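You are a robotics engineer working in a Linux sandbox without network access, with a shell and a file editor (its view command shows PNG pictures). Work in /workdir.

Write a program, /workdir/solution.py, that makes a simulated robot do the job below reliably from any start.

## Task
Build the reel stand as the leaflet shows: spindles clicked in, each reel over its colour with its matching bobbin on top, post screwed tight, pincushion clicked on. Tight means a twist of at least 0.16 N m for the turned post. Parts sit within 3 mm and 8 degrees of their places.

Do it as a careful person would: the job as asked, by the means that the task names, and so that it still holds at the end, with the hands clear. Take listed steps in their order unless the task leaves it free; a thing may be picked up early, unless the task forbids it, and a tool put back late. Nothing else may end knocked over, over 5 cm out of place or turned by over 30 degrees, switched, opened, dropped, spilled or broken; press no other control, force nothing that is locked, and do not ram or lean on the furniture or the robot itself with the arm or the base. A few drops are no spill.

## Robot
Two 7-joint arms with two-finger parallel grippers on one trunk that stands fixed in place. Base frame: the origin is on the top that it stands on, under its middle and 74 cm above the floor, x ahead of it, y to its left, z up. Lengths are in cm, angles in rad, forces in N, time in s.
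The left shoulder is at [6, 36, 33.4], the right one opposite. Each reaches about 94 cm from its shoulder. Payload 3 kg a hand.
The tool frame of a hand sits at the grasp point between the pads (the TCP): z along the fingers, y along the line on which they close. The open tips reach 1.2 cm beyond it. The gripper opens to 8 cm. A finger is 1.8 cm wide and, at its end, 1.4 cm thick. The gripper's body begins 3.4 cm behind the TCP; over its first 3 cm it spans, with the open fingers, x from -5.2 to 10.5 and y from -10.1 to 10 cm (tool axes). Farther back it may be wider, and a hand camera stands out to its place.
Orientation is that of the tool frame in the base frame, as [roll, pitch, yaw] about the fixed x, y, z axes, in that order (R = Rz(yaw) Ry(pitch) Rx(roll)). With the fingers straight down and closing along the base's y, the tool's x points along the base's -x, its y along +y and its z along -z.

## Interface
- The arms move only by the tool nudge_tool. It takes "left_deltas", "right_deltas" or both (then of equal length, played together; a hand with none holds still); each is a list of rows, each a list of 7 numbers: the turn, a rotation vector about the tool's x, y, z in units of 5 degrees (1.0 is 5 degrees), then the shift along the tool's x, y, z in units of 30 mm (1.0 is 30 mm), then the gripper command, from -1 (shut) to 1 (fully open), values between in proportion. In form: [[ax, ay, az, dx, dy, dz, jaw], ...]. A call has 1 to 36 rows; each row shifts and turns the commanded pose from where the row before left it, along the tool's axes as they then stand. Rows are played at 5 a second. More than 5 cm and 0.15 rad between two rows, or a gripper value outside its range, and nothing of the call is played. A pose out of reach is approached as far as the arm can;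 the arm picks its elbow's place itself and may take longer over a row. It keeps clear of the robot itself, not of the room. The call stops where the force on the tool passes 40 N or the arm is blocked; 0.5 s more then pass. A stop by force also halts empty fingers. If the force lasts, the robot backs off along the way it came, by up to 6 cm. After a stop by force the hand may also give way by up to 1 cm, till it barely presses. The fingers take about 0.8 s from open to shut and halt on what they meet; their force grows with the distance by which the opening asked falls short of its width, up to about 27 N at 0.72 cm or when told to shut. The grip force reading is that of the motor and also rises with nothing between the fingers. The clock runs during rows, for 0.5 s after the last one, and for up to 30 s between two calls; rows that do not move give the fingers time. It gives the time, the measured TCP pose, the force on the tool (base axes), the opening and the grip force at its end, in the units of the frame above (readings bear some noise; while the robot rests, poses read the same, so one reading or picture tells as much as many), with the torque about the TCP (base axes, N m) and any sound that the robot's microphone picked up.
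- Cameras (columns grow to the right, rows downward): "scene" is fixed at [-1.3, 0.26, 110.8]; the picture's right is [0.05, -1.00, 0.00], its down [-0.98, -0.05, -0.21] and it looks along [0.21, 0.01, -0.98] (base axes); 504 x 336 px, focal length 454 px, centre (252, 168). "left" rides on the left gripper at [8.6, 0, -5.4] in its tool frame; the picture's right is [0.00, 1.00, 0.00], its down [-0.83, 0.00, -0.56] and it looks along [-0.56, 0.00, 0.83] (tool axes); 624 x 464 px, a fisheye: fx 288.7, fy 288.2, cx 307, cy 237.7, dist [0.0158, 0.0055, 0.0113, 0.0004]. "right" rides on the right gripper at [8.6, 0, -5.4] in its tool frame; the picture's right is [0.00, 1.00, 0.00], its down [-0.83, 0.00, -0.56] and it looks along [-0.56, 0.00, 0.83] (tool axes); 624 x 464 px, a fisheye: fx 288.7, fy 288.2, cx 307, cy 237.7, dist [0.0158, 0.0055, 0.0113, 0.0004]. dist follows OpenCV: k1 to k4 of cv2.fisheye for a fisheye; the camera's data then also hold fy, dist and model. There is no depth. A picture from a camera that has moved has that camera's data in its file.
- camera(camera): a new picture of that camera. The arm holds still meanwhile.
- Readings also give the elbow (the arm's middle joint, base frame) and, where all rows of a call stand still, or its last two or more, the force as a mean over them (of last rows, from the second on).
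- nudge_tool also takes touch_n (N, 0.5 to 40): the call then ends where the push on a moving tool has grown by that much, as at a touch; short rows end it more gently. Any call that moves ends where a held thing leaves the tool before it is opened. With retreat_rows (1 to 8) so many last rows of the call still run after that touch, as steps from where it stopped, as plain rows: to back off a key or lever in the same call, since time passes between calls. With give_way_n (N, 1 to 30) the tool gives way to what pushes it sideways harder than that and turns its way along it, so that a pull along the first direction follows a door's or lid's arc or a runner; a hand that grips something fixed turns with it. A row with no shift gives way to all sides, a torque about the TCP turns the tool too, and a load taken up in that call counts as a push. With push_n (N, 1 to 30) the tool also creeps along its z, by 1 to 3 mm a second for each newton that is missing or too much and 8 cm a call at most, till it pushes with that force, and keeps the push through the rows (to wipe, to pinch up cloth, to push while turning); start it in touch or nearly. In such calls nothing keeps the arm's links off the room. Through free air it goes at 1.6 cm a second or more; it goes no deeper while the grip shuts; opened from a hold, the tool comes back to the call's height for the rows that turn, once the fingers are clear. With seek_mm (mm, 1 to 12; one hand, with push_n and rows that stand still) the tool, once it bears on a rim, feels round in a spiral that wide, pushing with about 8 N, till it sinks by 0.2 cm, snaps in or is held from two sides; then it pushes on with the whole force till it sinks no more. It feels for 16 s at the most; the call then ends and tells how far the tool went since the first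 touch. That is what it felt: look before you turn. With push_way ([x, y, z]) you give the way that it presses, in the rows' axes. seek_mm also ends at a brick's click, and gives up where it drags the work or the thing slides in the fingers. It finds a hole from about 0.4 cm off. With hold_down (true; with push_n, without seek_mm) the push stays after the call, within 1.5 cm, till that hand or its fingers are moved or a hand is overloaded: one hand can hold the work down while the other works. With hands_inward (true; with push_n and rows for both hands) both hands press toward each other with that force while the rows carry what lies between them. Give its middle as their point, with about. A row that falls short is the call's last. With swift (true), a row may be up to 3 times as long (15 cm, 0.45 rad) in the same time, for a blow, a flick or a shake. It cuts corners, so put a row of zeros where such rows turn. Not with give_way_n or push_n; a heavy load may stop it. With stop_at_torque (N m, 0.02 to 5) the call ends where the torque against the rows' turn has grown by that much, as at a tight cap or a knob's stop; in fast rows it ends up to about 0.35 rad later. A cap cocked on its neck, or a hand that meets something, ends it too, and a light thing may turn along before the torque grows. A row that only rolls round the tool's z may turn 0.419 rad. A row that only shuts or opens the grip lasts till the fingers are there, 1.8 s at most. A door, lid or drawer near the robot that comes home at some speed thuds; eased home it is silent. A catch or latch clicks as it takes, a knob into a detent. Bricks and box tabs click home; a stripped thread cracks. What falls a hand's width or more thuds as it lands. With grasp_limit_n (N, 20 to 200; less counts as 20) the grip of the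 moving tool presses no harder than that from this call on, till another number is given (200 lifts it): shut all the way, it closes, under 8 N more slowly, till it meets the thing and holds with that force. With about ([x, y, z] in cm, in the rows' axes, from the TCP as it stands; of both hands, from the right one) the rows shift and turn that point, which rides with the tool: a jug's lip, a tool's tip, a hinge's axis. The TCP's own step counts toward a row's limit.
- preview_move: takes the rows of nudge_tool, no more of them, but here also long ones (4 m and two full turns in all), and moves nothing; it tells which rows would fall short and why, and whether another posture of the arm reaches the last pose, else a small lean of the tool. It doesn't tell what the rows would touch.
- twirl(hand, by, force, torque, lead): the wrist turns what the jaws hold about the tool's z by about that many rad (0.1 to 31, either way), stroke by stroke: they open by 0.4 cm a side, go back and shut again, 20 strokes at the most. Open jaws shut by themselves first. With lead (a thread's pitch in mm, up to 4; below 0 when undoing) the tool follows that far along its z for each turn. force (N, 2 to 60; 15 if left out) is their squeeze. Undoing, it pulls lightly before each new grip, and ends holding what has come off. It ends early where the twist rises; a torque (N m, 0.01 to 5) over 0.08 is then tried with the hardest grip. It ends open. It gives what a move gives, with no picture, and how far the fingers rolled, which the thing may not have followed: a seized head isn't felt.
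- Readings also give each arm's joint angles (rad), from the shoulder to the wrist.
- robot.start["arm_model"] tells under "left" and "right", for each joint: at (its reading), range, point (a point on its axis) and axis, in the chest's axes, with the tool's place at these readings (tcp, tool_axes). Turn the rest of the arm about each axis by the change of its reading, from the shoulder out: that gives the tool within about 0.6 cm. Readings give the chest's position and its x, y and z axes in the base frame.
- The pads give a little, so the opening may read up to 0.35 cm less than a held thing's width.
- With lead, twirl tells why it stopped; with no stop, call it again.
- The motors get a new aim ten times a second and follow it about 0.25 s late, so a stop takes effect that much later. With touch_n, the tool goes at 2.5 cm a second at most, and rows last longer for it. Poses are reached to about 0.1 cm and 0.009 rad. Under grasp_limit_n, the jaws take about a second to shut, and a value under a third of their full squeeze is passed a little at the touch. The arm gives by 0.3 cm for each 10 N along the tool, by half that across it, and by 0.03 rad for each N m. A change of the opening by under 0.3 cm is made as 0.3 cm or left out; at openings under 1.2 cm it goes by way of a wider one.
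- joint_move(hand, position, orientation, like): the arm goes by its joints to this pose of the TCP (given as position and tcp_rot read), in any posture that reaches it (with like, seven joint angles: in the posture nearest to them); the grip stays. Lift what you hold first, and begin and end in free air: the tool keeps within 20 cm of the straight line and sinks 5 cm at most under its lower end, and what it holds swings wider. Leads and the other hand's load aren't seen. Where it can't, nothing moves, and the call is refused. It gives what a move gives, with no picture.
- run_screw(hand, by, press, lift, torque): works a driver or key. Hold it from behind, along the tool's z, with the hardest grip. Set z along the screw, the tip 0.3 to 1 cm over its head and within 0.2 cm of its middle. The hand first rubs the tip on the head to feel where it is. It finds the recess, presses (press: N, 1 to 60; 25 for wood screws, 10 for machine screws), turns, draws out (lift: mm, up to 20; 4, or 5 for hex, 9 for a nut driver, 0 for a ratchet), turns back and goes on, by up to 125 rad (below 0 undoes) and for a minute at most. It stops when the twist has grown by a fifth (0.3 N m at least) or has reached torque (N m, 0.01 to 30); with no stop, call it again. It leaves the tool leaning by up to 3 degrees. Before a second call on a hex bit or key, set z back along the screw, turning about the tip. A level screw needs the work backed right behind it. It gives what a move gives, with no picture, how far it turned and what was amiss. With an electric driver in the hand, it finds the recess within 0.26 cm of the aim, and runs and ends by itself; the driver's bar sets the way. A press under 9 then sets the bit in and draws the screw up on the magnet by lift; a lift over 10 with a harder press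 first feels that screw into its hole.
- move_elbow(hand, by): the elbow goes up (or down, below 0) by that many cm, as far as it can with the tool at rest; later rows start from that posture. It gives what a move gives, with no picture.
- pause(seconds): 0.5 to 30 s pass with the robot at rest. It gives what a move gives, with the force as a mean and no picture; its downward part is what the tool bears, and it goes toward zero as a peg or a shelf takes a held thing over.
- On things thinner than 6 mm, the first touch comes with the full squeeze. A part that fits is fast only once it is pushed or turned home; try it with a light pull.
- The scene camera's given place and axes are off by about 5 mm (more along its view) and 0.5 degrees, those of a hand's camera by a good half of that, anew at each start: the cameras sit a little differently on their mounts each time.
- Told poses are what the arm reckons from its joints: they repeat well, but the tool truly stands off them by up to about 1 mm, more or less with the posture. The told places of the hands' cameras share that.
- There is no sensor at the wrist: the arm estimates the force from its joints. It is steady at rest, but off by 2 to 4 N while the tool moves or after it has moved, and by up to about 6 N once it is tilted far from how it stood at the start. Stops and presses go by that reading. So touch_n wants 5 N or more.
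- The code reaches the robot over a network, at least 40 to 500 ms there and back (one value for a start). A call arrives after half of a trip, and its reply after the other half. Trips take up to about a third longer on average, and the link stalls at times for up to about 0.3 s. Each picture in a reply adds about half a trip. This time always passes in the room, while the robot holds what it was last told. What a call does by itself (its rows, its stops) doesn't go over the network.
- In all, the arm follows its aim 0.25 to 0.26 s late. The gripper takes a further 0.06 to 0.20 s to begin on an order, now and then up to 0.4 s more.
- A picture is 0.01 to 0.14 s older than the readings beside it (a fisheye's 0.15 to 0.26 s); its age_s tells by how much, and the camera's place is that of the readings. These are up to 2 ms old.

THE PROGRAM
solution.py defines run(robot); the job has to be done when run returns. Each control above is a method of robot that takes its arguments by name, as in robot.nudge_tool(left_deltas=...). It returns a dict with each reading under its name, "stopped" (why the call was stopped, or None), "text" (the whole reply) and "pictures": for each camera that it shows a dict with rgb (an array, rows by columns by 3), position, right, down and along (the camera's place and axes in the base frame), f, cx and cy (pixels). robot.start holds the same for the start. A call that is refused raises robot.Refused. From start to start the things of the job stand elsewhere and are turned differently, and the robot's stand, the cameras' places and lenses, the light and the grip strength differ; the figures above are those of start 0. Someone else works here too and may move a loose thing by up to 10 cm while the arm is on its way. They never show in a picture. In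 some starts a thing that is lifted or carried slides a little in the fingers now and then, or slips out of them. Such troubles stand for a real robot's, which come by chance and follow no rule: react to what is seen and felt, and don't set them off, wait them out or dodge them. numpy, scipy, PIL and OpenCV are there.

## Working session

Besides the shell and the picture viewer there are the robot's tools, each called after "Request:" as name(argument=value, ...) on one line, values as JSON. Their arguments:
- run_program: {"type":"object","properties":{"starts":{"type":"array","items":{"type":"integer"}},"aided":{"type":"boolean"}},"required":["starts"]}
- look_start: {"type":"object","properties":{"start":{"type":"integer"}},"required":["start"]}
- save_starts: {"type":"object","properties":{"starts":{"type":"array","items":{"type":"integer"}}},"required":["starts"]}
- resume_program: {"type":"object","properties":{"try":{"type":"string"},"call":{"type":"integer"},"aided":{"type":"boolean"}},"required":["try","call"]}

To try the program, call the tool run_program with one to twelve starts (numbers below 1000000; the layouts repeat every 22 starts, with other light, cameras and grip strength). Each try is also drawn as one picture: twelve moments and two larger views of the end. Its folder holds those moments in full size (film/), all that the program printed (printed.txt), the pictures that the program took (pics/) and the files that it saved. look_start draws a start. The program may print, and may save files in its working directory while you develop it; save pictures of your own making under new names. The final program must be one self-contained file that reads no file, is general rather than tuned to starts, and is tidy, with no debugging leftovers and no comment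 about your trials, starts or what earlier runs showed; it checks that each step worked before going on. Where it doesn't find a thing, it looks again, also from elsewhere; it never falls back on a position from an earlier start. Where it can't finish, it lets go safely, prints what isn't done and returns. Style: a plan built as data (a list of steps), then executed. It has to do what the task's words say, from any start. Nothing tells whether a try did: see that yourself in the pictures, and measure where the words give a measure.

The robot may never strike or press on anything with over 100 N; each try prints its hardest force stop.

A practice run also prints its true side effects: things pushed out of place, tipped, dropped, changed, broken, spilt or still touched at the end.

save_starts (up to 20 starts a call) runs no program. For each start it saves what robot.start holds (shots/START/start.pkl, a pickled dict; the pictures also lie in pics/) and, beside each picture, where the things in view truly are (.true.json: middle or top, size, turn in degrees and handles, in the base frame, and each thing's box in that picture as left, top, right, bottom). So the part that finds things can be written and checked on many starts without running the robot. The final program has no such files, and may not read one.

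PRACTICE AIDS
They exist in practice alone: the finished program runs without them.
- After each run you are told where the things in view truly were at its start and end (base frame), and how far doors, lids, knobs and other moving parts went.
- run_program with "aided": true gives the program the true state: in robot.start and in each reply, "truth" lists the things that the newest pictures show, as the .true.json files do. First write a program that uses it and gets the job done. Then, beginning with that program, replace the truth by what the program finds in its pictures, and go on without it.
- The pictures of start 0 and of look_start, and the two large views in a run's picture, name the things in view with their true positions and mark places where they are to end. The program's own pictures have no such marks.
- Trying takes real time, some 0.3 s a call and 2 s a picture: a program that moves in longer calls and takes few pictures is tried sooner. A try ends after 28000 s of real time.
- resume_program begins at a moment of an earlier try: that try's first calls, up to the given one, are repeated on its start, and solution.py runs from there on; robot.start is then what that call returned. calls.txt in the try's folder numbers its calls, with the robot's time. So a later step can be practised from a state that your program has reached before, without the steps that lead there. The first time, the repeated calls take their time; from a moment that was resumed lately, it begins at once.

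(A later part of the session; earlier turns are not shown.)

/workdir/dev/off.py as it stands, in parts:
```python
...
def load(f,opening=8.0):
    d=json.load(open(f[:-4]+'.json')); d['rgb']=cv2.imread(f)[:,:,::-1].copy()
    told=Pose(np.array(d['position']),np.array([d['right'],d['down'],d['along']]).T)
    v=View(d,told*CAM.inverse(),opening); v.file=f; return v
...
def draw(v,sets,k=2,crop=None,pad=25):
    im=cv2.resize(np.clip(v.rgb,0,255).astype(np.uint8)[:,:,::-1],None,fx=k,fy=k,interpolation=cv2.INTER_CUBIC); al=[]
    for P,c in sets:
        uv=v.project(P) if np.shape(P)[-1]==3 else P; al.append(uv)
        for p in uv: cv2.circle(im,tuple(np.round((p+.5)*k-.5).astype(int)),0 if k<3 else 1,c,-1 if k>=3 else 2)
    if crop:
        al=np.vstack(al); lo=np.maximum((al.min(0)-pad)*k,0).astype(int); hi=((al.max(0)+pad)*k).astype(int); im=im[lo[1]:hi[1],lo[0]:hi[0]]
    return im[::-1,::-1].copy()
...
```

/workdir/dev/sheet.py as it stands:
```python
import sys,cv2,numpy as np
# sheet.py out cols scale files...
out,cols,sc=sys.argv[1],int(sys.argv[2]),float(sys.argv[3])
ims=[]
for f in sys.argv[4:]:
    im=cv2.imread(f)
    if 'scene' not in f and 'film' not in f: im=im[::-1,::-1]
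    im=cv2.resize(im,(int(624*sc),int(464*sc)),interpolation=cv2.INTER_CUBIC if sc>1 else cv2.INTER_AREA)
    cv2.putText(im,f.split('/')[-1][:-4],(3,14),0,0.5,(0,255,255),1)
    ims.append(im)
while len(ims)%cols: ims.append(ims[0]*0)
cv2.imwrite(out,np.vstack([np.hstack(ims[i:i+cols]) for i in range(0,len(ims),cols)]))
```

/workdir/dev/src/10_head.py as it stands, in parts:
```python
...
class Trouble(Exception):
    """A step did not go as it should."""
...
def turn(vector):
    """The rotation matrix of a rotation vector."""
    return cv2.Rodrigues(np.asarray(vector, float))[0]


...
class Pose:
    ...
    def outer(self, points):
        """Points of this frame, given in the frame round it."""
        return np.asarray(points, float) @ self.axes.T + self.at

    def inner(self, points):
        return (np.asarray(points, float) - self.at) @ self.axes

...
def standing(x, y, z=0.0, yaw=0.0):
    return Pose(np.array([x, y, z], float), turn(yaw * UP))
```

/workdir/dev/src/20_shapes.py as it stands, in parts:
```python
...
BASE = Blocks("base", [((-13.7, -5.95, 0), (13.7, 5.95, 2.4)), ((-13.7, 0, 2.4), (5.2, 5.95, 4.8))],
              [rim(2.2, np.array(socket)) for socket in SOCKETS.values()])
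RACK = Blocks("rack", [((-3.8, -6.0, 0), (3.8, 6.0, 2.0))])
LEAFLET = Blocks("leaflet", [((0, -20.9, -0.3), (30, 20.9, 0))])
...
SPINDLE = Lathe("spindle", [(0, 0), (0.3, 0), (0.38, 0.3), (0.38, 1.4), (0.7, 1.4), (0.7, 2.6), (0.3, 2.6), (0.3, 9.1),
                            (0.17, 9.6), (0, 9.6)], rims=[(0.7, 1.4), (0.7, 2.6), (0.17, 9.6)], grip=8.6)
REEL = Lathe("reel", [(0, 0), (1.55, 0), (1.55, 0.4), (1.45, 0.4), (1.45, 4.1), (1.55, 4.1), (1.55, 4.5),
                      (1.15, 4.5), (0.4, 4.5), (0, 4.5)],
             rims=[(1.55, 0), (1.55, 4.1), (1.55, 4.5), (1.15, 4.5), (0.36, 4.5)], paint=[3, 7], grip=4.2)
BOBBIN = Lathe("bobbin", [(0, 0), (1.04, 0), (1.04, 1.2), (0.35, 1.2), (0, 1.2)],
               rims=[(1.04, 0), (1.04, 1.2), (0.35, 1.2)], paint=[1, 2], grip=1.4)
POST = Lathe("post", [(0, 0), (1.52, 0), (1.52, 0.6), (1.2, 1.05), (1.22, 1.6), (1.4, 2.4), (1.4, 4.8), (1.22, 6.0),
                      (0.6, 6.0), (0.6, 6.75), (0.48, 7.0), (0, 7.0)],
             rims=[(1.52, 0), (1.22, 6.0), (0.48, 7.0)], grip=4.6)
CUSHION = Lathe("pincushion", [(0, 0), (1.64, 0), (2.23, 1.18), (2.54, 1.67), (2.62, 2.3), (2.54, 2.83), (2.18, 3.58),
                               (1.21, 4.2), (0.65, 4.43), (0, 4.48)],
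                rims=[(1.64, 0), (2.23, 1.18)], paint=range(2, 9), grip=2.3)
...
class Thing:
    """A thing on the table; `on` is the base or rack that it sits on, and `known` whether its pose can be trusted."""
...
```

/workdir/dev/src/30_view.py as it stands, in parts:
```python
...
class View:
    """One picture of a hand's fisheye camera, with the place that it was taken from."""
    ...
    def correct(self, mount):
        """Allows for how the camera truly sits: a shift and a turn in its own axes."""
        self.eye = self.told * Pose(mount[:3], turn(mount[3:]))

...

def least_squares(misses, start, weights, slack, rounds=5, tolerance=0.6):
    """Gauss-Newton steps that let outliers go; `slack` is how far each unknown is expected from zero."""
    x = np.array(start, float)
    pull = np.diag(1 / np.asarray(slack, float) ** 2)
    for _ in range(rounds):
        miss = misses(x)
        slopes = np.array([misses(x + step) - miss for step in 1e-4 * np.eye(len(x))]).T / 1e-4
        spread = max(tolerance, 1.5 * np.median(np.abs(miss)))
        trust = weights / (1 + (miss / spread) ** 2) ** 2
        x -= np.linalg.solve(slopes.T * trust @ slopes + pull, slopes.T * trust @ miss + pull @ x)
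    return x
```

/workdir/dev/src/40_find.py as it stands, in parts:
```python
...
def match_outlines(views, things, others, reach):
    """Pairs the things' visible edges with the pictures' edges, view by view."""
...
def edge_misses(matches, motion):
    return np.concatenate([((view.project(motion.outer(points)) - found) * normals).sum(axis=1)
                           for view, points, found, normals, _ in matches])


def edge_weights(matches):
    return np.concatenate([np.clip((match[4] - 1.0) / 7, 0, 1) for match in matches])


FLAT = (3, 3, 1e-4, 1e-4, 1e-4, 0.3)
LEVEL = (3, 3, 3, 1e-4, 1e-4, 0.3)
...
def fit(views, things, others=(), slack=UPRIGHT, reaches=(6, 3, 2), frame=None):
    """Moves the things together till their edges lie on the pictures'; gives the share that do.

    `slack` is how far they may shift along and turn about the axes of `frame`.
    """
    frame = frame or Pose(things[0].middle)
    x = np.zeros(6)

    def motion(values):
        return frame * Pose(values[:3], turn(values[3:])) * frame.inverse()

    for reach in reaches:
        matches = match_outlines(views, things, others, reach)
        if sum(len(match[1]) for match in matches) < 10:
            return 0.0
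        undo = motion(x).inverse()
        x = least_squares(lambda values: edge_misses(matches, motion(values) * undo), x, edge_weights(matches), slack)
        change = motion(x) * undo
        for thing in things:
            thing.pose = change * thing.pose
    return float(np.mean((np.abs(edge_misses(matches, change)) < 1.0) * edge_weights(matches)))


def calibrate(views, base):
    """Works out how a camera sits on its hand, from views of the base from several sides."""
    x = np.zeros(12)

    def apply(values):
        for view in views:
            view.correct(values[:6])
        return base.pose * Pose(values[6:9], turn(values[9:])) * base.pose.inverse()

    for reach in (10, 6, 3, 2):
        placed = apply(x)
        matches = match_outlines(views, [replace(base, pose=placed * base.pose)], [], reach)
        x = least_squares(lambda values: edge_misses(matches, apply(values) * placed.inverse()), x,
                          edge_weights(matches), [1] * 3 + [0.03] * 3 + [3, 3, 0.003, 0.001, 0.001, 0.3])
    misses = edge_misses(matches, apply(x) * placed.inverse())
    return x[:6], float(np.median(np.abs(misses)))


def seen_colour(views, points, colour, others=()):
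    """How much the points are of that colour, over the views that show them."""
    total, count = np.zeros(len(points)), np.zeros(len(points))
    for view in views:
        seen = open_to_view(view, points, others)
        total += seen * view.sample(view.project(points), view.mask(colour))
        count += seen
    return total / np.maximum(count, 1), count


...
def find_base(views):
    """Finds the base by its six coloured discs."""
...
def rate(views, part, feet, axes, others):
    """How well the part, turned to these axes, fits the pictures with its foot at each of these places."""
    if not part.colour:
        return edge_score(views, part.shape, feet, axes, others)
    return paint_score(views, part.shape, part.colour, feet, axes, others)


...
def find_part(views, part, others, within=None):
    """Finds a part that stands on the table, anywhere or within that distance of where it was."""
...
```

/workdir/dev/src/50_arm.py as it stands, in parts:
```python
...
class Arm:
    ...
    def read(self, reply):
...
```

```bash
cd /workdir && grep -v '^   \[' data/r027/s54/log.txt | grep -A22 'DONE blue bobbin' | cut -c1-150; echo; grep -v '^   \[' data/r027/s54/log.txt | grep 'find post' | head -3;  grep -v '^   \[' data/r027/s47/log.txt | grep -B4 -A7 'not where' | cut -c1-150; grep -v '^   \[' data/r027/s55/log.txt | grep -B4 -A7 'not where' | cut -c1-150;  grep -v '^   \[' data/r027/s52/log.txt | grep -B3 -A5 'TROUBLE' | cut -c1-150
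```

```text
DONE blue bobbin on its spindle [ 0.02 -0.01  0.  ] 0.87
find post 1 2.0 [38.8  22.71 -0.  ] [-0.05  0.   -0.  ] 0.5
find post 1 12.0 [38.8  22.71 -0.  ] [-0.05  0.   -0.  ] 0.52
TROUBLE post set on the stud the post is not where it was
find post 1 2.0 [38.81 22.71 -0.  ] [ 0.01  0.   -0.  ] 0.51
find post 1 12.0 [38.81 22.71 -0.  ] [ 0.01  0.   -0.  ] 0.51
TROUBLE post set on the stud the post is not where it was
DUMP 0 post [38.799 22.709 -0.   ]
find post 3 None [38.85 22.7   0.  ] [ 0.06 -0.01  0.  ] 0.64
find post 1 2.0 [38.8  22.71 -0.  ] [-0.05  0.02 -0.  ] 0.51
find post 1 12.0 [38.8  22.71 -0.  ] [-0.05  0.02 -0.  ] 0.5
TROUBLE post set on the stud the post is not where it was
DUMP 1 post [38.855 22.696  0.   ]
find post 3 None [38.88 22.74 -0.  ] [ 0.02  0.05 -0.  ] 0.63
find post 1 2.0 [38.82 22.72 -0.  ] [-0.06 -0.02  0.  ] 0.53
take post right (0, 0, 0) 1.83 room 3.49 strain 0.47
find post 1 2.0 [38.8  22.73 -0.  ] [-0.02  0.01 -0.  ] 0.62
find red pincushion 1 11.0 [42.78 29.59  0.  ] [-0.23 -0.92  0.  ] 0.48
refit base [-0.02 -0.06  0.04] 0.84
refit base [-0.04 -0.    0.02] 0.87
held [ 0.061 -0.002  4.56 ] [0.032 0.091 0.023] [-0.012  0.    -1.   ] 0.9
engaged at [-0.04  0.01  0.98] (0, 0)
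refit base [ 0.03 -0.   -0.03] 0.88

find post 4 None [38.85 22.71  0.  ] [38.85 22.71  0.  ] 0.79
find post 1 11.0 [39.1  22.37  0.  ] [ 0.26 -0.34 -0.  ] 0.34
find post 1 11.0 [29.17 14.1   0.  ] [-9.68 -8.61 -0.  ] 0.28
find pink reel 1 11.0 [25.41 22.06 -0.  ] [-1.25 -0.98  0.  ] 0.2
take green reel right (0.3, 0, 0) 2.75 room 1.61 strain 0.76
find green reel 1 2.0 [19.99 30.36 -0.  ] [ 0.3  -0.13 -0.  ] 0.5
find green reel 1 12.0 [19.99 30.36 -0.  ] [ 0.3  -0.13 -0.  ] 0.5
TROUBLE green reel on its spindle the green reel is not where it was
DUMP 0 green reel [19.698 30.488 -0.   ]
find green reel 4 None [19.83 30.53 -0.  ] [ 0.13  0.04 -0.  ] 0.81
find green reel 1 2.0 [19.69 30.49  0.  ] [-0.14 -0.04  0.  ] 0.85
find red reel 1 11.0 [33.87 24.35  0.  ] [0. 0. 0.] 0.0
find blue reel 1 11.0 [34.87 32.39 -0.  ] [0. 0. 0.] 0.0
find pink reel 1 11.0 [25.46 23.05 -0.  ] [-1.2  0.   0. ] 0.2
take green reel right (0.3, 0, 0) 2.75 room 1.61 strain 0.76
--
find blue bobbin 1 11.0 [ 25.71 -18.24  -0.  ] [0. 0. 0.] 0.0
take red bobbin left (0.3, 0, 0) -1.96 room 1.41 strain 0.51
find red bobbin 1 2.0 [ 28.21 -33.34  -0.  ] [ 0.44  0.69 -0.  ] 0.42
find red bobbin 1 12.0 [ 28.21 -33.34  -0.  ] [ 0.44  0.69 -0.  ] 0.42
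TROUBLE red bobbin on its spindle the red bobbin is not where it was
DUMP 1 red bobbin [ 27.774 -34.036   0.   ]
find red bobbin 2 None [ 27.74 -34.06   0.  ] [-0.03 -0.02  0.  ] 0.88
find red bobbin 1 2.0 [ 27.75 -34.08   0.  ] [ 0.   -0.02 -0.  ] 0.9
find blue bobbin 1 11.0 [ 25.71 -18.24  -0.  ] [0. 0. 0.] 0.0
take red bobbin left (0.3, 0, 0) -1.96 room 1.6 strain 0.51
find red bobbin 1 2.0 [ 27.74 -34.09   0.  ] [-0.   -0.01  0.  ] 0.73
find blue bobbin 1 11.0 [ 25.71 -18.24  -0.  ] [0. 0. 0.] 0.0
find red pincushion 1 2.0 [36.76 27.16 -0.  ] [ 0.17  0.14 -0.  ] 0.61
take red pincushion right (0, 0, 0) 1.96 room 5.64 strain 0.59
find red pincushion 1 2.0 [36.96 26.92  0.  ] [ 0.2  -0.23  0.  ] 0.49
find red pincushion 1 12.0 [36.96 26.92  0.  ] [ 0.2  -0.23  0.  ] 0.49
TROUBLE pincushion clicked onto the post the red pincushion is not where it was
DUMP 0 red pincushion [36.76  27.155 -0.   ]
find red pincushion 3 None [36.64 27.1  -0.  ] [-0.12 -0.05  0.  ] 0.55
find red pincushion 1 2.0 [36.61 27.12 -0.  ] [-0.04  0.01 -0.  ] 0.58
take red pincushion right (0, 0, 0) 1.96 room 5.73 strain 0.59
find red pincushion 1 2.0 [36.66 27.09 -0.  ] [ 0.05 -0.03  0.  ] 0.62
refit base [-0.04  0.02 -0.04] 0.8
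refit base [ 0.01 -0.02 -0.03] 0.81
find post 4 None [42.5   6.61  0.  ] [42.5   6.61  0.  ] 0.68
refit rack [-0.06  0.03 -0.  ] 0.31
find rack 1 12.0 [ 37.95 -22.89  -0.  ] [0.55 0.23 0.  ] 0.81
TROUBLE spindle clicked into the pink socket the rack is not where it was
refit rack [ 0.01 -0.   -0.  ] 0.8
take spindle left (0, 0, 0) -2.38 room 1.33 strain 0.27
refit rack [-0.02  0.02 -0.  ] 0.84
find blue bobbin 1 11.0 [ 29.26 -25.43   0.  ] [-0.26 -0.31  0.  ] 0.36
refit base [0.48 0.09 0.01] 0.95
--
find blue bobbin 1 11.0 [ 29.52 -25.12  -0.  ] [0. 0. 0.] 0.0
find purple bobbin 1 11.0 [ 26.07 -18.52  -0.  ] [0. 0. 0.] 0.0
find pink bobbin 1 11.0 [ 17.31 -10.78  -0.  ] [0. 0. 0.] 0.0
TROUBLE red bobbin on its spindle there is no room for the fingers at the red bobbin
find red bobbin 1 2.0 [ 11.88 -24.99  -0.  ] [-0.13 -0.86  0.  ] 0.9
find blue bobbin 1 11.0 [ 28.88 -24.52   0.  ] [-0.64  0.6   0.  ] 0.28
find purple bobbin 1 11.0 [ 26.07 -18.52  -0.  ] [0. 0. 0.] 0.0
find pink bobbin 1 11.0 [ 17.31 -10.78  -0.  ] [0. 0. 0.] 0.0
take red bobbin left (0.45, 0.3, 0) -1.96 room 0.89 strain 0.87
```

```bash
cd /workdir && head -60 data/r027/s52/log.txt | grep -v '^   \[' | head -12; cat > tmp/near.py <<'EOF'
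import json,glob,sys,numpy as np
# near.py dir x y zmax : pictures whose tool is near
d,x,y=sys.argv[1],float(sys.argv[2]),float(sys.argv[3])
for f in sorted(glob.glob(d+'/pics/*.json'),key=lambda f:int(f.split('/')[-1].split('_')[0])):
    if 'true' in f or 'scene' in f: continue
    j=json.load(open(f)); R=np.array([j['right'],j['down'],j['along']]).T
    C=np.array([[0,1,0],[-0.8268,0,-0.5625],[-0.5625,0,0.8268]]).T
    tcp=np.array(j['position'])-R@C.T@[8.6,0,-5.4]
    if np.hypot(tcp[0]-x,tcp[1]-y)<3: print(f[:-5].split('/')[-1],tcp.round(1),end='; ')
print()
EOF
python3 tmp/near.py data/r027/s54 38.8 22.7; python3 tmp/near.py data/r027/s55 36.7 27.1;  python3 tmp/near.py data/r027/s47 27.8 -34; python3 tmp/near.py data/r027/s47 19.7 30.5
```

```text
find base 2 None [26.28 -0.59  0.  ] [26.28 -0.59  0.  ] 0.81
find leaflet 2 None [48.36  6.04  0.  ] [48.36  6.04  0.  ] 0.91
mount [-0.213  0.017 -0.024 -0.009  0.009  0.007] 0.4552555705755163 5
find base 2 None [26.93 -0.49 -0.  ] [ 0.65  0.1  -0.  ] 0.81
find leaflet 2 None [49.31  6.67  0.  ] [ 0.95  0.63 -0.  ] 0.9
mount [-0.269 -0.001 -0.088 -0.001  0.001  0.003] 0.1737735924739176 5
find base 4 None [26.68 -0.53 -0.  ] [-0.25 -0.04 -0.  ] 0.81
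find leaflet 4 None [49.22  5.98  0.  ] [-0.09 -0.69  0.  ] 0.88
find red pincushion 4 None [39.47 30.23 -0.  ] [39.47 30.23 -0.  ] 0.69
find red reel 4 None [43.37 12.83 -0.  ] [43.37 12.83 -0.  ] 0.62
find yellow reel 4 None [15.64 12.11  0.  ] [15.64 12.11  0.  ] 0.62
find green reel 4 None [20.93 32.6   0.  ] [20.93 32.6   0.  ] 0.64
722_right [38.6 22.7 15.8]; 726_right [38.7 22.7 15.7]; 732_left [38.7 22.8 20.9]; 736_left [38.9 22.6 21. ]; 740_left [38.8 22.7 21. ]; 747_right [38.8 22.8 15.9]; 753_left [38.8 22.7 20.9]; 757_left [38.9 22.8 21. ]; 761_left [38.9 22.8 21. ]; 767_right [39.2 22.8 15.9]; 771_right [38.8 22.7  9.6]; 
956_right [36.6 26.9 15.8]; 959_right [36.5 27.1  7.3]; 965_left [36.8 27.1 20.9]; 969_left [36.8 27.1 21. ]; 973_left [36.8 27.1 21. ]; 979_right [36.7 27.  15.7]; 982_right [36.5 27.2  7.2]; 
561_left [ 28.1 -33.7  16.1]; 564_left [ 28.1 -33.8   3.4]; 603_left [ 28.  -33.9  15.7]; 606_left [ 28.  -34.    3.7]; 610_left [ 27.8 -33.9  20.9]; 622_left [ 27.8 -34.1  20.9]; 657_left [ 27.7 -34.   15.7]; 660_left [ 27.7 -34.    3.8]; 668_left [ 28. -34.  16.]; 671_left [ 28.1 -33.9   3.3]; 680_left [ 28.  -34.   15.8]; 683_left [ 28.  -34.    3.8]; 942_left [ 28.1 -33.9   3.8]; 
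292_right [19.9 30.5 15.9]; 295_right [19.7 30.5  7.2]; 339_right [19.9 30.5 15.9]; 343_right [19.8 30.5  7.2]; 
```

```bash
cd /workdir && python3 dev/sheet.py tmp/a.png 3 0.85 data/r027/s54/pics/{722_right,771_right}.png data/r027/s55/pics/{956_right,959_right}.png data/r027/s47/pics/{295_right,606_left}.png
```

```text
(no output)
```

View /workdir/tmp/a.png

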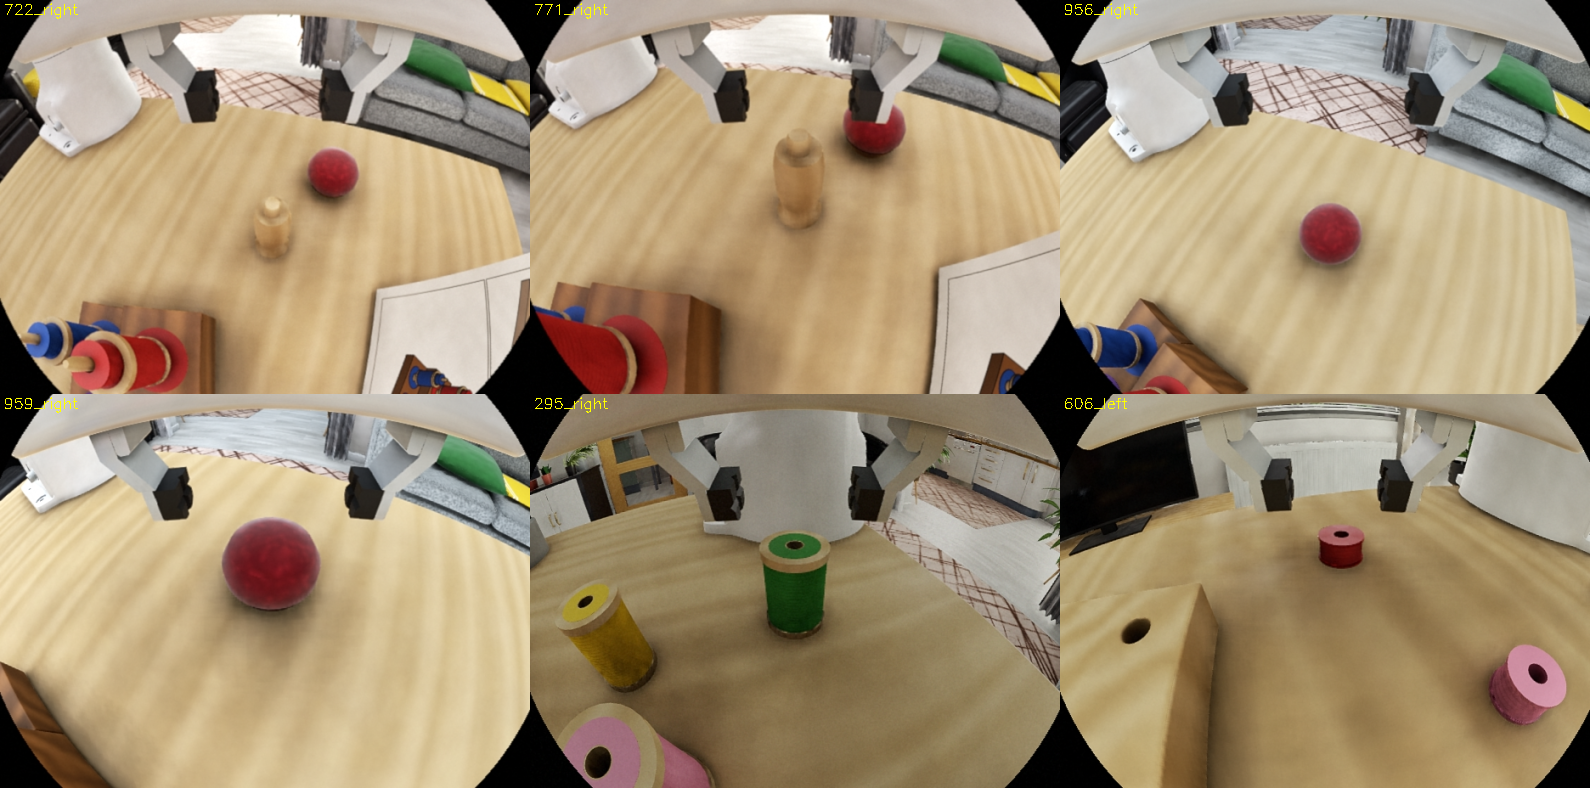

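```bash
cd /workdir && cat >> dev/off.py <<'EOF'
import re
def mounts(d):
    return [np.array(m.split(),float) for m in re.findall(r'mount \[(.*?)\]',open(d+'/log.txt').read())]
def pic(d,name,opening=4.0):
    v=load(f'{d}/pics/{name}.png',opening); v.correct(mounts(d)['right' in name]); return v
def outline(v,t):
    p,_=t.shape.outline(t.pose.inner(v.eye.at)); return t.pose.outer(p)
def tile(ims,cols,size=380):
    ims=[cv2.resize(im,None,fx=size/max(im.shape[:2]),fy=size/max(im.shape[:2]),interpolation=cv2.INTER_AREA) for im in ims]
    ims=[cv2.copyMakeBorder(im,0,size-im.shape[0],0,size-im.shape[1],0) for im in ims]
    while len(ims)%cols: ims.append(ims[0]*0)
    return np.vstack([np.hstack(ims[i:i+cols]) for i in range(0,len(ims),cols)])
def undump(f):
    d=pickle.load(open(f,'rb')); S={s.name:s for s in (BASE,RACK,LEAFLET,SPINDLE,REEL,BOBBIN,POST,CUSHION)}
    things=[Thing(S[n],c,Pose(*p),None,k) for n,c,p,o,k in d['things']]
    for t,(n,c,p,o,k) in zip(things,d['things']): t.on=None if o is None else things[o]
    vs=[]
    for e in d['views']:
        v=View(e['picture'],Pose(*e['tool']),e['opening']); v.eye=Pose(*e['eye']); vs.append(v)
    aim=things[d['aim']]
    return vs,aim,[t for t in things if (t.on or t).known and t is not aim]
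EOF
cat > tmp/t3.py <<'EOF'
exec(open('/workdir/dev/off.py').read())
cases=[('s54','722_right',POST,'',(38.8,22.7)),('s54','771_right',POST,'',(38.8,22.7)),('s55','956_right',CUSHION,'red',(36.64,27.1)),('s55','959_right',CUSHION,'red',(36.64,27.1)),
('s47','295_right',REEL,'green',(19.7,30.5)),('s47','606_left',BOBBIN,'red',(27.75,-34.06))]
ims=[]
for d,n,sh,c,xy in cases:
    v=pic('data/r027/'+d,n,5); t=Thing(sh,c,standing(*xy))
    r=rate([v],t,t.pose.at[None],np.eye(3),[])[0]
    q=fit([v],[t]); print(n,r,q,t.pose.at, find_part([v],t,[],2.0)[1])
    ims.append(draw(v,[(outline(v,t),(255,0,0))],5,True,12))
cv2.imwrite('tmp/a.png',tile(ims,3,450))
EOF
python3 tmp/t3.py
```

```text
722_right 0.4137657150736878 0.5727154016494751 [38.798 22.716 -0.   ] 0.514612260992263
771_right 0.5796940394601685 0.6608263850212097 [38.796 22.741 -0.   ] 0.615651172449317
956_right 0.6546622151147719 0.4444444477558136 [36.639 27.096 -0.   ] 0.6245486020677232
959_right 0.616605458123512 0.869814395904541 [36.658 27.085 -0.   ] 0.7009822737651478
295_right 0.9380173273982628 0.9570889472961426 [19.762 30.473 -0.   ] 0.8784733951091767
606_left 0.6069529640006122 0.9122806787490845 [ 27.771 -33.963  -0.   ] 0.7161372792604778
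```

View /workdir/tmp/a.png

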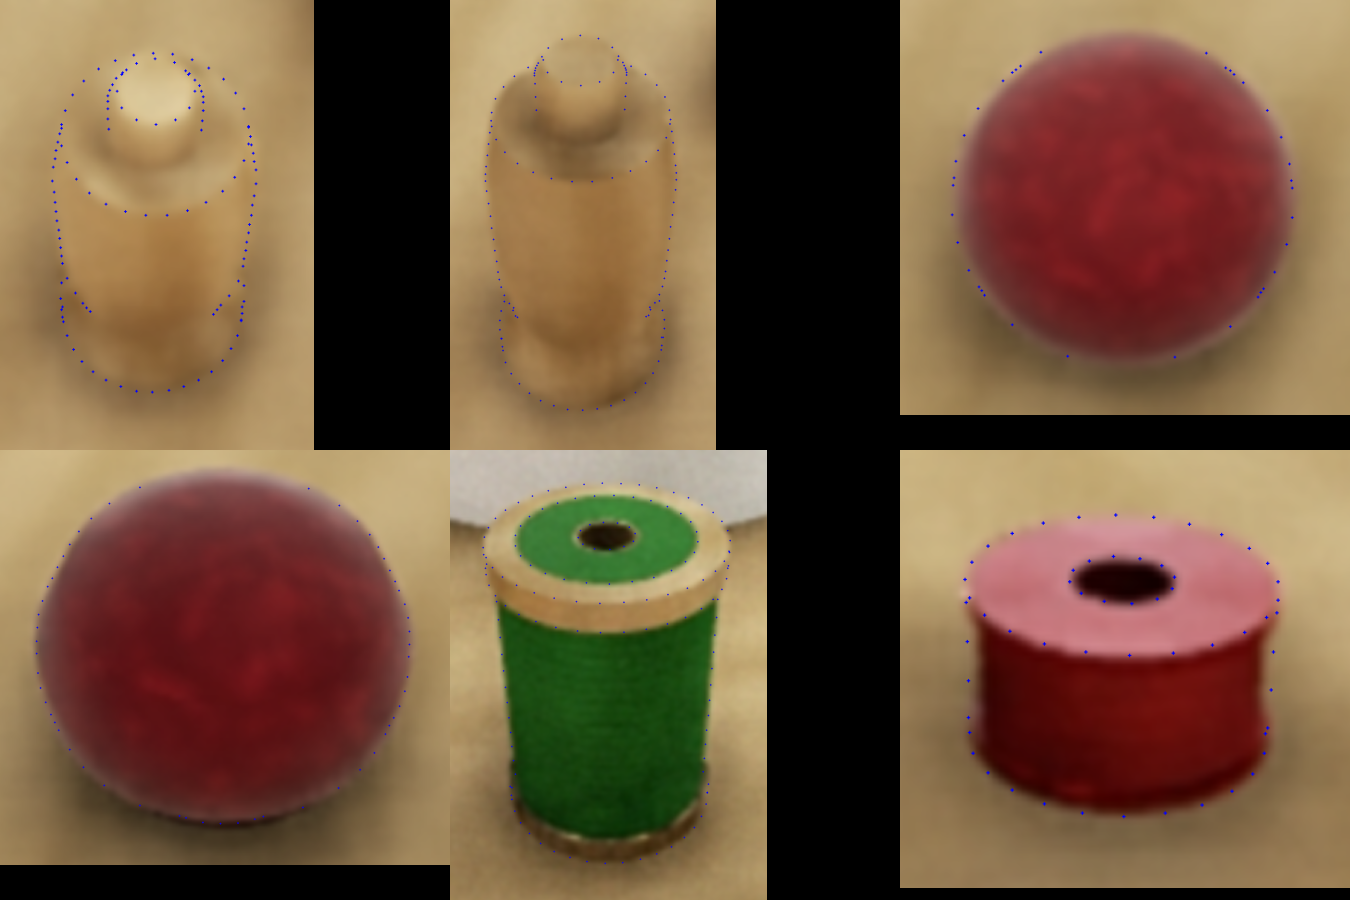

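```bash
cd /workdir && cat > tmp/t4.py <<'EOF'
exec(open('/workdir/dev/off.py').read())
def first(d,side):
    fs=sorted([f for f in glob.glob(f'{d}/pics/*_{side}.png') if '/000_' not in f],key=lambda f:int(f.split('/')[-1].split('_')[0]))
    return [load(f) for f in fs[:7]]
vs=first('data/r027/s52','left')
pose,_=find_base(vs[:2]); base=Thing(BASE,pose=pose)
m,miss=calibrate(vs,base); print(m,miss,pose.at)
pose2,_=find_base(vs); print(pose2.at)
ims=[draw(v,[(outline(v,Thing(BASE,pose=pose2)),(255,0,0))],2,True,12) for v in vs]
cv2.imwrite('tmp/a.png',tile(ims[1:],3,520))
for v in vs: v.correct(np.zeros(6))
pose3,_=find_base(vs); print(pose3.at, calibrate(vs,Thing(BASE,pose=pose3)))
EOF
python3 tmp/t4.py
```

```text
[-0.212  0.017 -0.024 -0.009  0.009  0.007] 0.44651153233803553 [26.278 -0.59   0.   ]
[26.51  -0.471 -0.   ]
[26.334 -0.532  0.   ] (array([-0.224,  0.027, -0.021, -0.009,  0.009,  0.007]), 0.45412040645472174)
```

View /workdir/tmp/a.png

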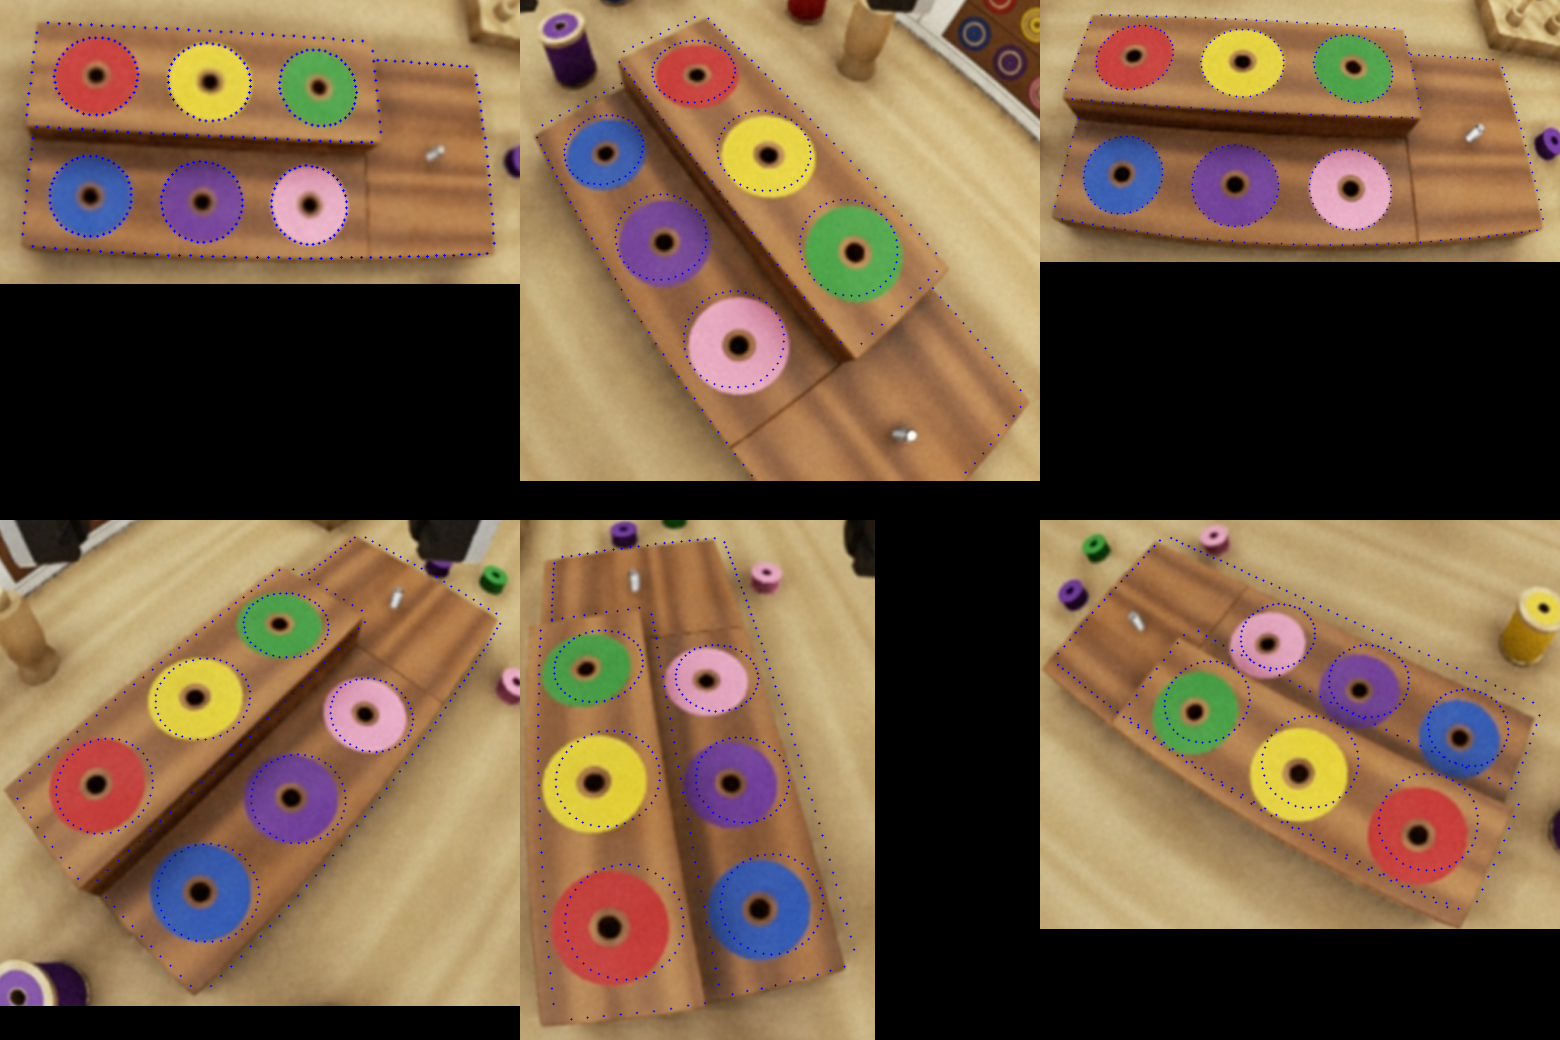

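```bash
cd /workdir && python3 - <<'EOF'
def sub(f,a,b,n=1):
    s=open(f).read(); assert s.count(a)>=1,(f,a); open(f,'w').write(s.replace(a,b) if n==0 else s.replace(a,b,n))
sub('dev/src/30_view.py','def least_squares(misses, start, weights, slack, rounds=5, tolerance=0.6):\n    """Gauss-Newton steps that let outliers go; `slack` is how far each unknown is expected from zero."""',
 'def least_squares(misses, start, weights, slack, tolerance):\n    """Gauss-Newton steps that let misses beyond the tolerance go; `slack` is how far each unknown may be from zero."""')
sub('dev/src/30_view.py','for _ in range(rounds):','for _ in range(5):')
sub('dev/src/40_find.py','''    for reach in (10, 6, 3, 2):''','''    for reach in (16, 12, 8, 5, 3, 2):''')
sub('dev/src/40_find.py','''[3, 3, 0.003, 0.001, 0.001, 0.3])''','''[3, 3, 0.003, 0.001, 0.001, 0.3], 0.15 * reach ** 2)''')
sub('dev/src/40_find.py','''        x = least_squares(lambda values: edge_misses(matches, motion(values) * undo), x, edge_weights(matches), slack)''',
'''        x = least_squares(lambda values: edge_misses(matches, motion(values) * undo), x,
                          edge_weights(matches), slack, 0.3 * reach)''')
EOF
cat > tmp/t4.py <<'EOF'
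exec(open('/workdir/dev/off.py').read())
def first(d,side):
    fs=sorted([f for f in glob.glob(f'{d}/pics/*_{side}.png') if '/000_' not in f],key=lambda f:int(f.split('/')[-1].split('_')[0]))
    return [load(f) for f in fs[:7]]
for d in sorted(glob.glob('data/r027/s*')):
  for k,side in enumerate(('left','right')):
    vs=first(d,side)
    pose,_=find_base(vs[:2]); base=Thing(BASE,pose=pose)
    m,miss=calibrate(vs,base)
    # harder: pretend a worse mount
    for v in vs: v.told=v.told*Pose(np.array([.3,-.3,.3]),turn([.012,-.012,.01])); v.eye=v.told
    pose,_=find_base(vs[:2]); m2,miss2=calibrate(vs,Thing(BASE,pose=pose))
    print(d[-3:],side,(m-mounts(d)[k]).round(3),round(miss,2),round(miss2,2))
EOF
python3 tmp/t4.py
```

```text
s44 left [ 0.  0.  0.  0. -0.  0.] 0.19 0.4
s44 right [ 0. -0. -0. -0. -0.  0.] 0.22 0.22
s45 left [-0.001  0.     0.     0.     0.    -0.   ] 0.16 0.19
s45 right [ 0.013  0.141  0.104 -0.001  0.002  0.   ] 0.2 0.2
s46 left [-0.001  0.     0.001  0.     0.     0.   ] 0.16 0.15
s46 right [-0.    -0.001  0.     0.    -0.    -0.   ] 0.2 0.2
s47 left [-0.     0.    -0.001  0.     0.     0.   ] 0.2 0.2
s47 right [ 0.001  0.003 -0.003 -0.    -0.     0.   ] 0.2 0.2
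s48 left [ 0.001  0.001  0.001  0.     0.    -0.   ] 0.2 0.2
s48 right [ 0.001  0.001  0.001  0.    -0.     0.   ] 0.17 0.17
s49 left [-0.001  0.001  0.001  0.     0.     0.   ] 0.16 0.16
s49 right [ 0.  0.  0. -0. -0. -0.] 0.21 0.21
s50 left [-0.001  0.001 -0.     0.     0.    -0.   ] 0.19 0.19
s50 right [-0.001 -0.    -0.     0.    -0.    -0.   ] 0.17 0.17
s51 left [-0.    -0.002  0.    -0.    -0.    -0.   ] 0.22 0.22
s51 right [-0.     0.001  0.     0.     0.     0.   ] 0.17 0.17
s52 left [-0.139  0.296  0.191 -0.    -0.002 -0.001] 0.22 0.5
s52 right [ 0.     0.001  0.     0.     0.    -0.   ] 0.17 0.17
s53 left [-0.    -0.001 -0.     0.     0.     0.   ] 0.16 0.15
s53 right [ 0.     0.001 -0.     0.    -0.    -0.   ] 0.19 0.19
s54 left [ 0.001 -0.002 -0.     0.    -0.     0.   ] 0.16 0.46
s54 right [ 0.    -0.001 -0.     0.     0.     0.   ] 0.19 0.19
s55 left [ 0.    -0.001  0.001  0.    -0.    -0.   ] 0.22 0.23
s55 right [ 0.  0.  0. -0. -0.  0.] 0.17 0.17
```

```bash
cd /workdir && python3 - <<'EOF'
s=open('dev/src/40_find.py').read()
a=s.index('def calibrate(');b=s.index('def seen_colour(')
s=s[:a]+'''def calibrate(views):
    """Works out how a camera sits on its hand, from views of the base from several sides."""
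    matches, x = [], np.zeros(12)
    for view in views:
        base = Thing(BASE, pose=find_base([view])[0])
        if fit([view], [base], slack=FREE) > 0.6:
            matches += [(view, base.pose.inner(points), *rest)
                        for _, points, *rest in match_outlines([view], [base], [], 2)]
            rough = base.pose
    if len(matches) < 4:
        raise Trouble("the base is seen from too few sides to set the camera by it")

    def misses(values):
        for view in views:
            view.correct(values[:6])
        return edge_misses(matches, rough * Pose(values[6:9], turn(values[9:])))

    level = [1] * 3 + [0.03] * 3 + [3, 3, 0.003, 0.001, 0.001, 0.3]
    rough = standing(*rough.at[:2], 0, np.arctan2(*rough.axes[1::-1, 0]))
    for tolerance in (30, 5, 0.6):
        x = least_squares(misses, x, edge_weights(matches), level, tolerance)
    return x[:6], float(np.median(np.abs(misses(x))))


'''+s[b:]
s=s.replace('''FLAT = (3, 3,''','''FREE = (3, 3, 3, 0.3, 0.3, 0.3)
FLAT = (3, 3,''')
open('dev/src/40_find.py','w').write(s)
EOF
sed -i 's/pose,_=find_base(vs\[:2\]); base=Thing(BASE,pose=pose)/t0=time.time()/; s/calibrate(vs,base)/calibrate(vs); t0=time.time()-t0/; s/pose,_=find_base(vs\[:2\]); m2,miss2=calibrate(vs,Thing(BASE,pose=pose))/m2,miss2=calibrate(vs)/; s/round(miss2,2))/round(miss2,2),round(t0,1))/' tmp/t4.py; python3 tmp/t4.py
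```

```text
s44 left [ 0.001 -0.001 -0.     0.    -0.001  0.   ] 0.2 0.2 4.8
s44 right [ 0. -0.  0. -0. -0.  0.] 0.21 0.22 5.1
s45 left [-0.  0.  0.  0.  0. -0.] 0.16 0.17 4.6
s45 right [ 0.012  0.139  0.105 -0.001  0.002  0.   ] 0.21 0.21 4.8
s46 left [-0.     0.001  0.001  0.     0.     0.   ] 0.16 0.16 4.7
s46 right [-0.001  0.001 -0.001  0.    -0.    -0.   ] 0.21 0.21 4.8
s47 left [ 0.    -0.     0.001  0.     0.     0.   ] 0.2 0.2 4.7
s47 right [ 0.001  0.002 -0.002 -0.    -0.     0.   ] 0.2 0.2 5.0
s48 left [ 0.002 -0.     0.001  0.     0.     0.   ] 0.21 0.21 5.0
s48 right [ 0.001  0.002  0.     0.    -0.     0.   ] 0.17 0.17 4.9
s49 left [0.001 0.002 0.001 0.    0.    0.   ] 0.16 0.16 4.8
s49 right [-0.    -0.     0.001 -0.    -0.    -0.   ] 0.21 0.21 4.8
s50 left [-0.002 -0.    -0.    -0.     0.    -0.   ] 0.19 0.19 4.9
s50 right [-0.001  0.001  0.     0.    -0.    -0.   ] 0.17 0.17 4.7
s51 left [-0.002 -0.005 -0.    -0.    -0.    -0.   ] 0.22 0.22 4.7
s51 right [ 0. -0.  0.  0. -0.  0.] 0.17 0.17 4.7
s52 left [-0.138  0.3    0.191 -0.    -0.002 -0.001] 0.22 0.22 4.5
s52 right [-0.     0.002  0.     0.     0.    -0.   ] 0.17 0.17 4.7
s53 left [-0.    -0.001  0.     0.     0.     0.   ] 0.16 0.16 4.7
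s53 right [ 0.    -0.001  0.001  0.    -0.    -0.   ] 0.18 0.18 4.9
s54 left [ 0.001 -0.003  0.001  0.    -0.     0.   ] 0.16 0.16 4.7
s54 right [-0. -0.  0.  0.  0.  0.] 0.19 0.19 4.8
s55 left [ 0.001 -0.002  0.001  0.    -0.    -0.   ] 0.22 0.22 4.9
s55 right [-0.    -0.001  0.001 -0.    -0.     0.   ] 0.17 0.17 4.9
```

```bash
cd /workdir && for s in 46 48 52 53 54 55; do echo == $s $(grep -c stop_at_torque data/r027/s$s/log.txt) $(grep 'stroke' data/r027/s$s/log.txt); grep -A1 stop_at_torque data/r027/s$s/log.txt | grep -v '^--' | tail -10 | sed -E 's/.*\] ([lr]) .* tz ([-0-9.]+) w ([0-9.]+) (\{[^}]*\})? ?(stopped in row [0-9]+)?.*/\2,\3 \5/' | tr '\n' ';'; echo; grep 'DONE post\|DONE pin' data/r027/s$s/log.txt; done; grep -h 'heard: .*snap' data/r027/s*/log.txt | wc -l; grep -h -B1 'heard: .*snap' data/r027/s*/log.txt | grep -v snap | sed -E 's/.* f \[ *([^]]*)\].*/\1/' | awk 'NF==3{print int($3)}' | sort -n | uniq -c | tr '\n' ';'; echo; grep -h 'DONE' data/r027/s*/log.txt | sed -E 's/.*\[(.*)\] (.*)/\1 \2/' | awk '{if($3>0.13||$3<-0.13||$4<0.6)print}'; grep -h engaged data/r027/s*/log.txt | grep -v '(0, 0)' | wc -l;  grep -c engaged data/r027/s*/log.txt | tr '\n' ' '; grep -c DONE data/r027/s*/log.txt | tr '\n' ' '
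```

```text
== 46 16 stroke right 2.3541163853801548 0.5041163856588871
-0.07,2.65 ;-0.1,4.05 ;-0.05,2.67 ;-0.05,3.98 ;-0.1,2.62 ;-0.13,4.03 ;-0.17,2.67 stopped in row 13;0.04,3.98 ;-0.28,2.65 stopped in row 3;-0.09,3.95 ;
DONE pink reel on its spindle [-0.02 -0.02  0.01] 0.9
DONE pink bobbin on its spindle [0.01 0.01 0.01] 0.67
DONE post set on the stud [ 0.01  0.02 -0.05] 0.87
DONE post screwed tight [-0.   -0.   -0.07] 0.87
DONE pincushion clicked onto the post [-0.02  0.02 -0.04] 0.77
== 48 15 stroke right 1.9725409078228928 0.12254090800122323
0.08,2.66 ;0.02,3.95 ;0.12,2.62 ;0.04,4.03 ;0.16,2.68 ;0.1,3.97 ;-0.03,2.6 stopped in row 16;0.16,4.01 ;-0.23,2.6 stopped in row 12;-0.03,4.01 ;
DONE pink reel on its spindle [0.02 0.04 0.01] 0.85
DONE pink bobbin on its spindle [ 0.03 -0.01  0.01] 0.88
DONE post set on the stud [ 0.01  0.   -0.01] 0.88
DONE post screwed tight [-0.01 -0.03 -0.04] 0.84
DONE pincushion clicked onto the post [ 0.03 -0.04 -0.03] 0.74
== 52 15 stroke right 2.0376529246031083 0.18765292459882998
-0.15,2.66 ;-0.25,3.96 ;-0.14,2.63 ;-0.15,4.03 ;-0.07,2.66 ;-0.14,3.96 ;-0.25,2.63 stopped in row 29;0.0,4.03 ;-0.08,2.63 stopped in row 5;0.01,4.03 ;
DONE pink reel on its spindle [-0.01 -0.    0.  ] 0.9
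DONE pink bobbin on its spindle [0.01 0.02 0.06] 0.82
DONE post set on the stud [ 0.    0.01 -0.01] 0.88
DONE post screwed tight [ 0.01 -0.02 -0.04] 0.8
DONE pincushion clicked onto the post [ 0.03 -0.07  0.1 ] 0.76
== 53 15 stroke right 2.1899035597737457 0.33990355981317577
-0.11,2.66 ;-0.11,3.96 ;-0.28,2.62 ;-0.24,4.03 ;-0.1,2.64 ;-0.11,4.05 ;-0.29,2.62 stopped in row 23;-0.13,4.0 ;-0.18,2.62 stopped in row 5;-0.18,4.0 ;
DONE pink reel on its spindle [-0.06 -0.04  0.  ] 0.87
DONE pink bobbin on its spindle [-0.02  0.02 -0.01] 0.86
DONE post set on the stud [-0.    0.01  0.  ] 0.86
DONE post screwed tight [-0.    0.01 -0.04] 0.89
DONE pincushion clicked onto the post [ 0.06  0.03 -0.1 ] 0.64
== 54 15 stroke right 2.434642673043909 0.584642673069003
0.03,2.65 ;-0.02,4.05 ;-0.04,2.62 ;-0.04,4.03 ;0.05,2.65 ;-0.02,3.95 ;-0.05,2.62 stopped in row 23;-0.08,4.03 ;-0.26,2.62 stopped in row 3;-0.03,4.03 ;
DONE pink reel on its spindle [-0.01  0.05  0.02] 0.82
DONE pink bobbin on its spindle [ 0.01  0.03 -0.07] 0.78
DONE post set on the stud [ 0.   -0.    0.02] 0.83
DONE post screwed tight [ 0.   -0.02 -0.04] 0.82
DONE pincushion clicked onto the post [-0.02 -0.08  0.14] 0.76
== 55 15 stroke right 1.9880481449937217 0.13804814506031882
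0.0,2.62 ;0.05,4.03 ;0.18,2.65 ;0.11,3.95 ;0.07,2.62 ;0.09,4.03 ;0.03,2.65 stopped in row 24;0.08,3.95 ;-0.04,2.62 stopped in row 3;0.14,4.03 ;
DONE pink reel on its spindle [-0.03  0.02  0.03] 0.93
DONE pink bobbin on its spindle [ 0.    0.02 -0.02] 0.8
DONE post set on the stud [ 0.01  0.04 -0.06] 0.85
DONE post screwed tight [ 0.01 -0.02 -0.05] 0.84
DONE pincushion clicked onto the post [ 0.06 -0.09  0.12] 0.86
69
      1 2;      3 3;      2 5;      3 6;      3 7;      3 8;      5 9;      1 10;      6 11;      6 12;      5 13;      6 14;      6 15;      4 16;      9 17;      2 18;      2 19;      2 20;
-0.02 -0.08  0.14 0.76
4
data/r027/s44/log.txt:7 data/r027/s45/log.txt:3 data/r027/s46/log.txt:20 data/r027/s47/log.txt:11 data/r027/s48/log.txt:20 data/r027/s49/log.txt:0 data/r027/s50/log.txt:11 data/r027/s51/log.txt:10 data/r027/s52/log.txt:24 data/r027/s53/log.txt:20 data/r027/s54/log.txt:21 data/r027/s55/log.txt:25 data/r027/s44/log.txt:6 data/r027/s45/log.txt:3 data/r027/s46/log.txt:21 data/r027/s47/log.txt:11 data/r027/s48/log.txt:21 data/r027/s49/log.txt:0 data/r027/s50/log.txt:11 data/r027/s51/log.txt:9 data/r027/s52/log.txt:21 data/r027/s53/log.txt:21 data/r027/s54/log.txt:21 data/r027/s55/log.txt:21 
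```

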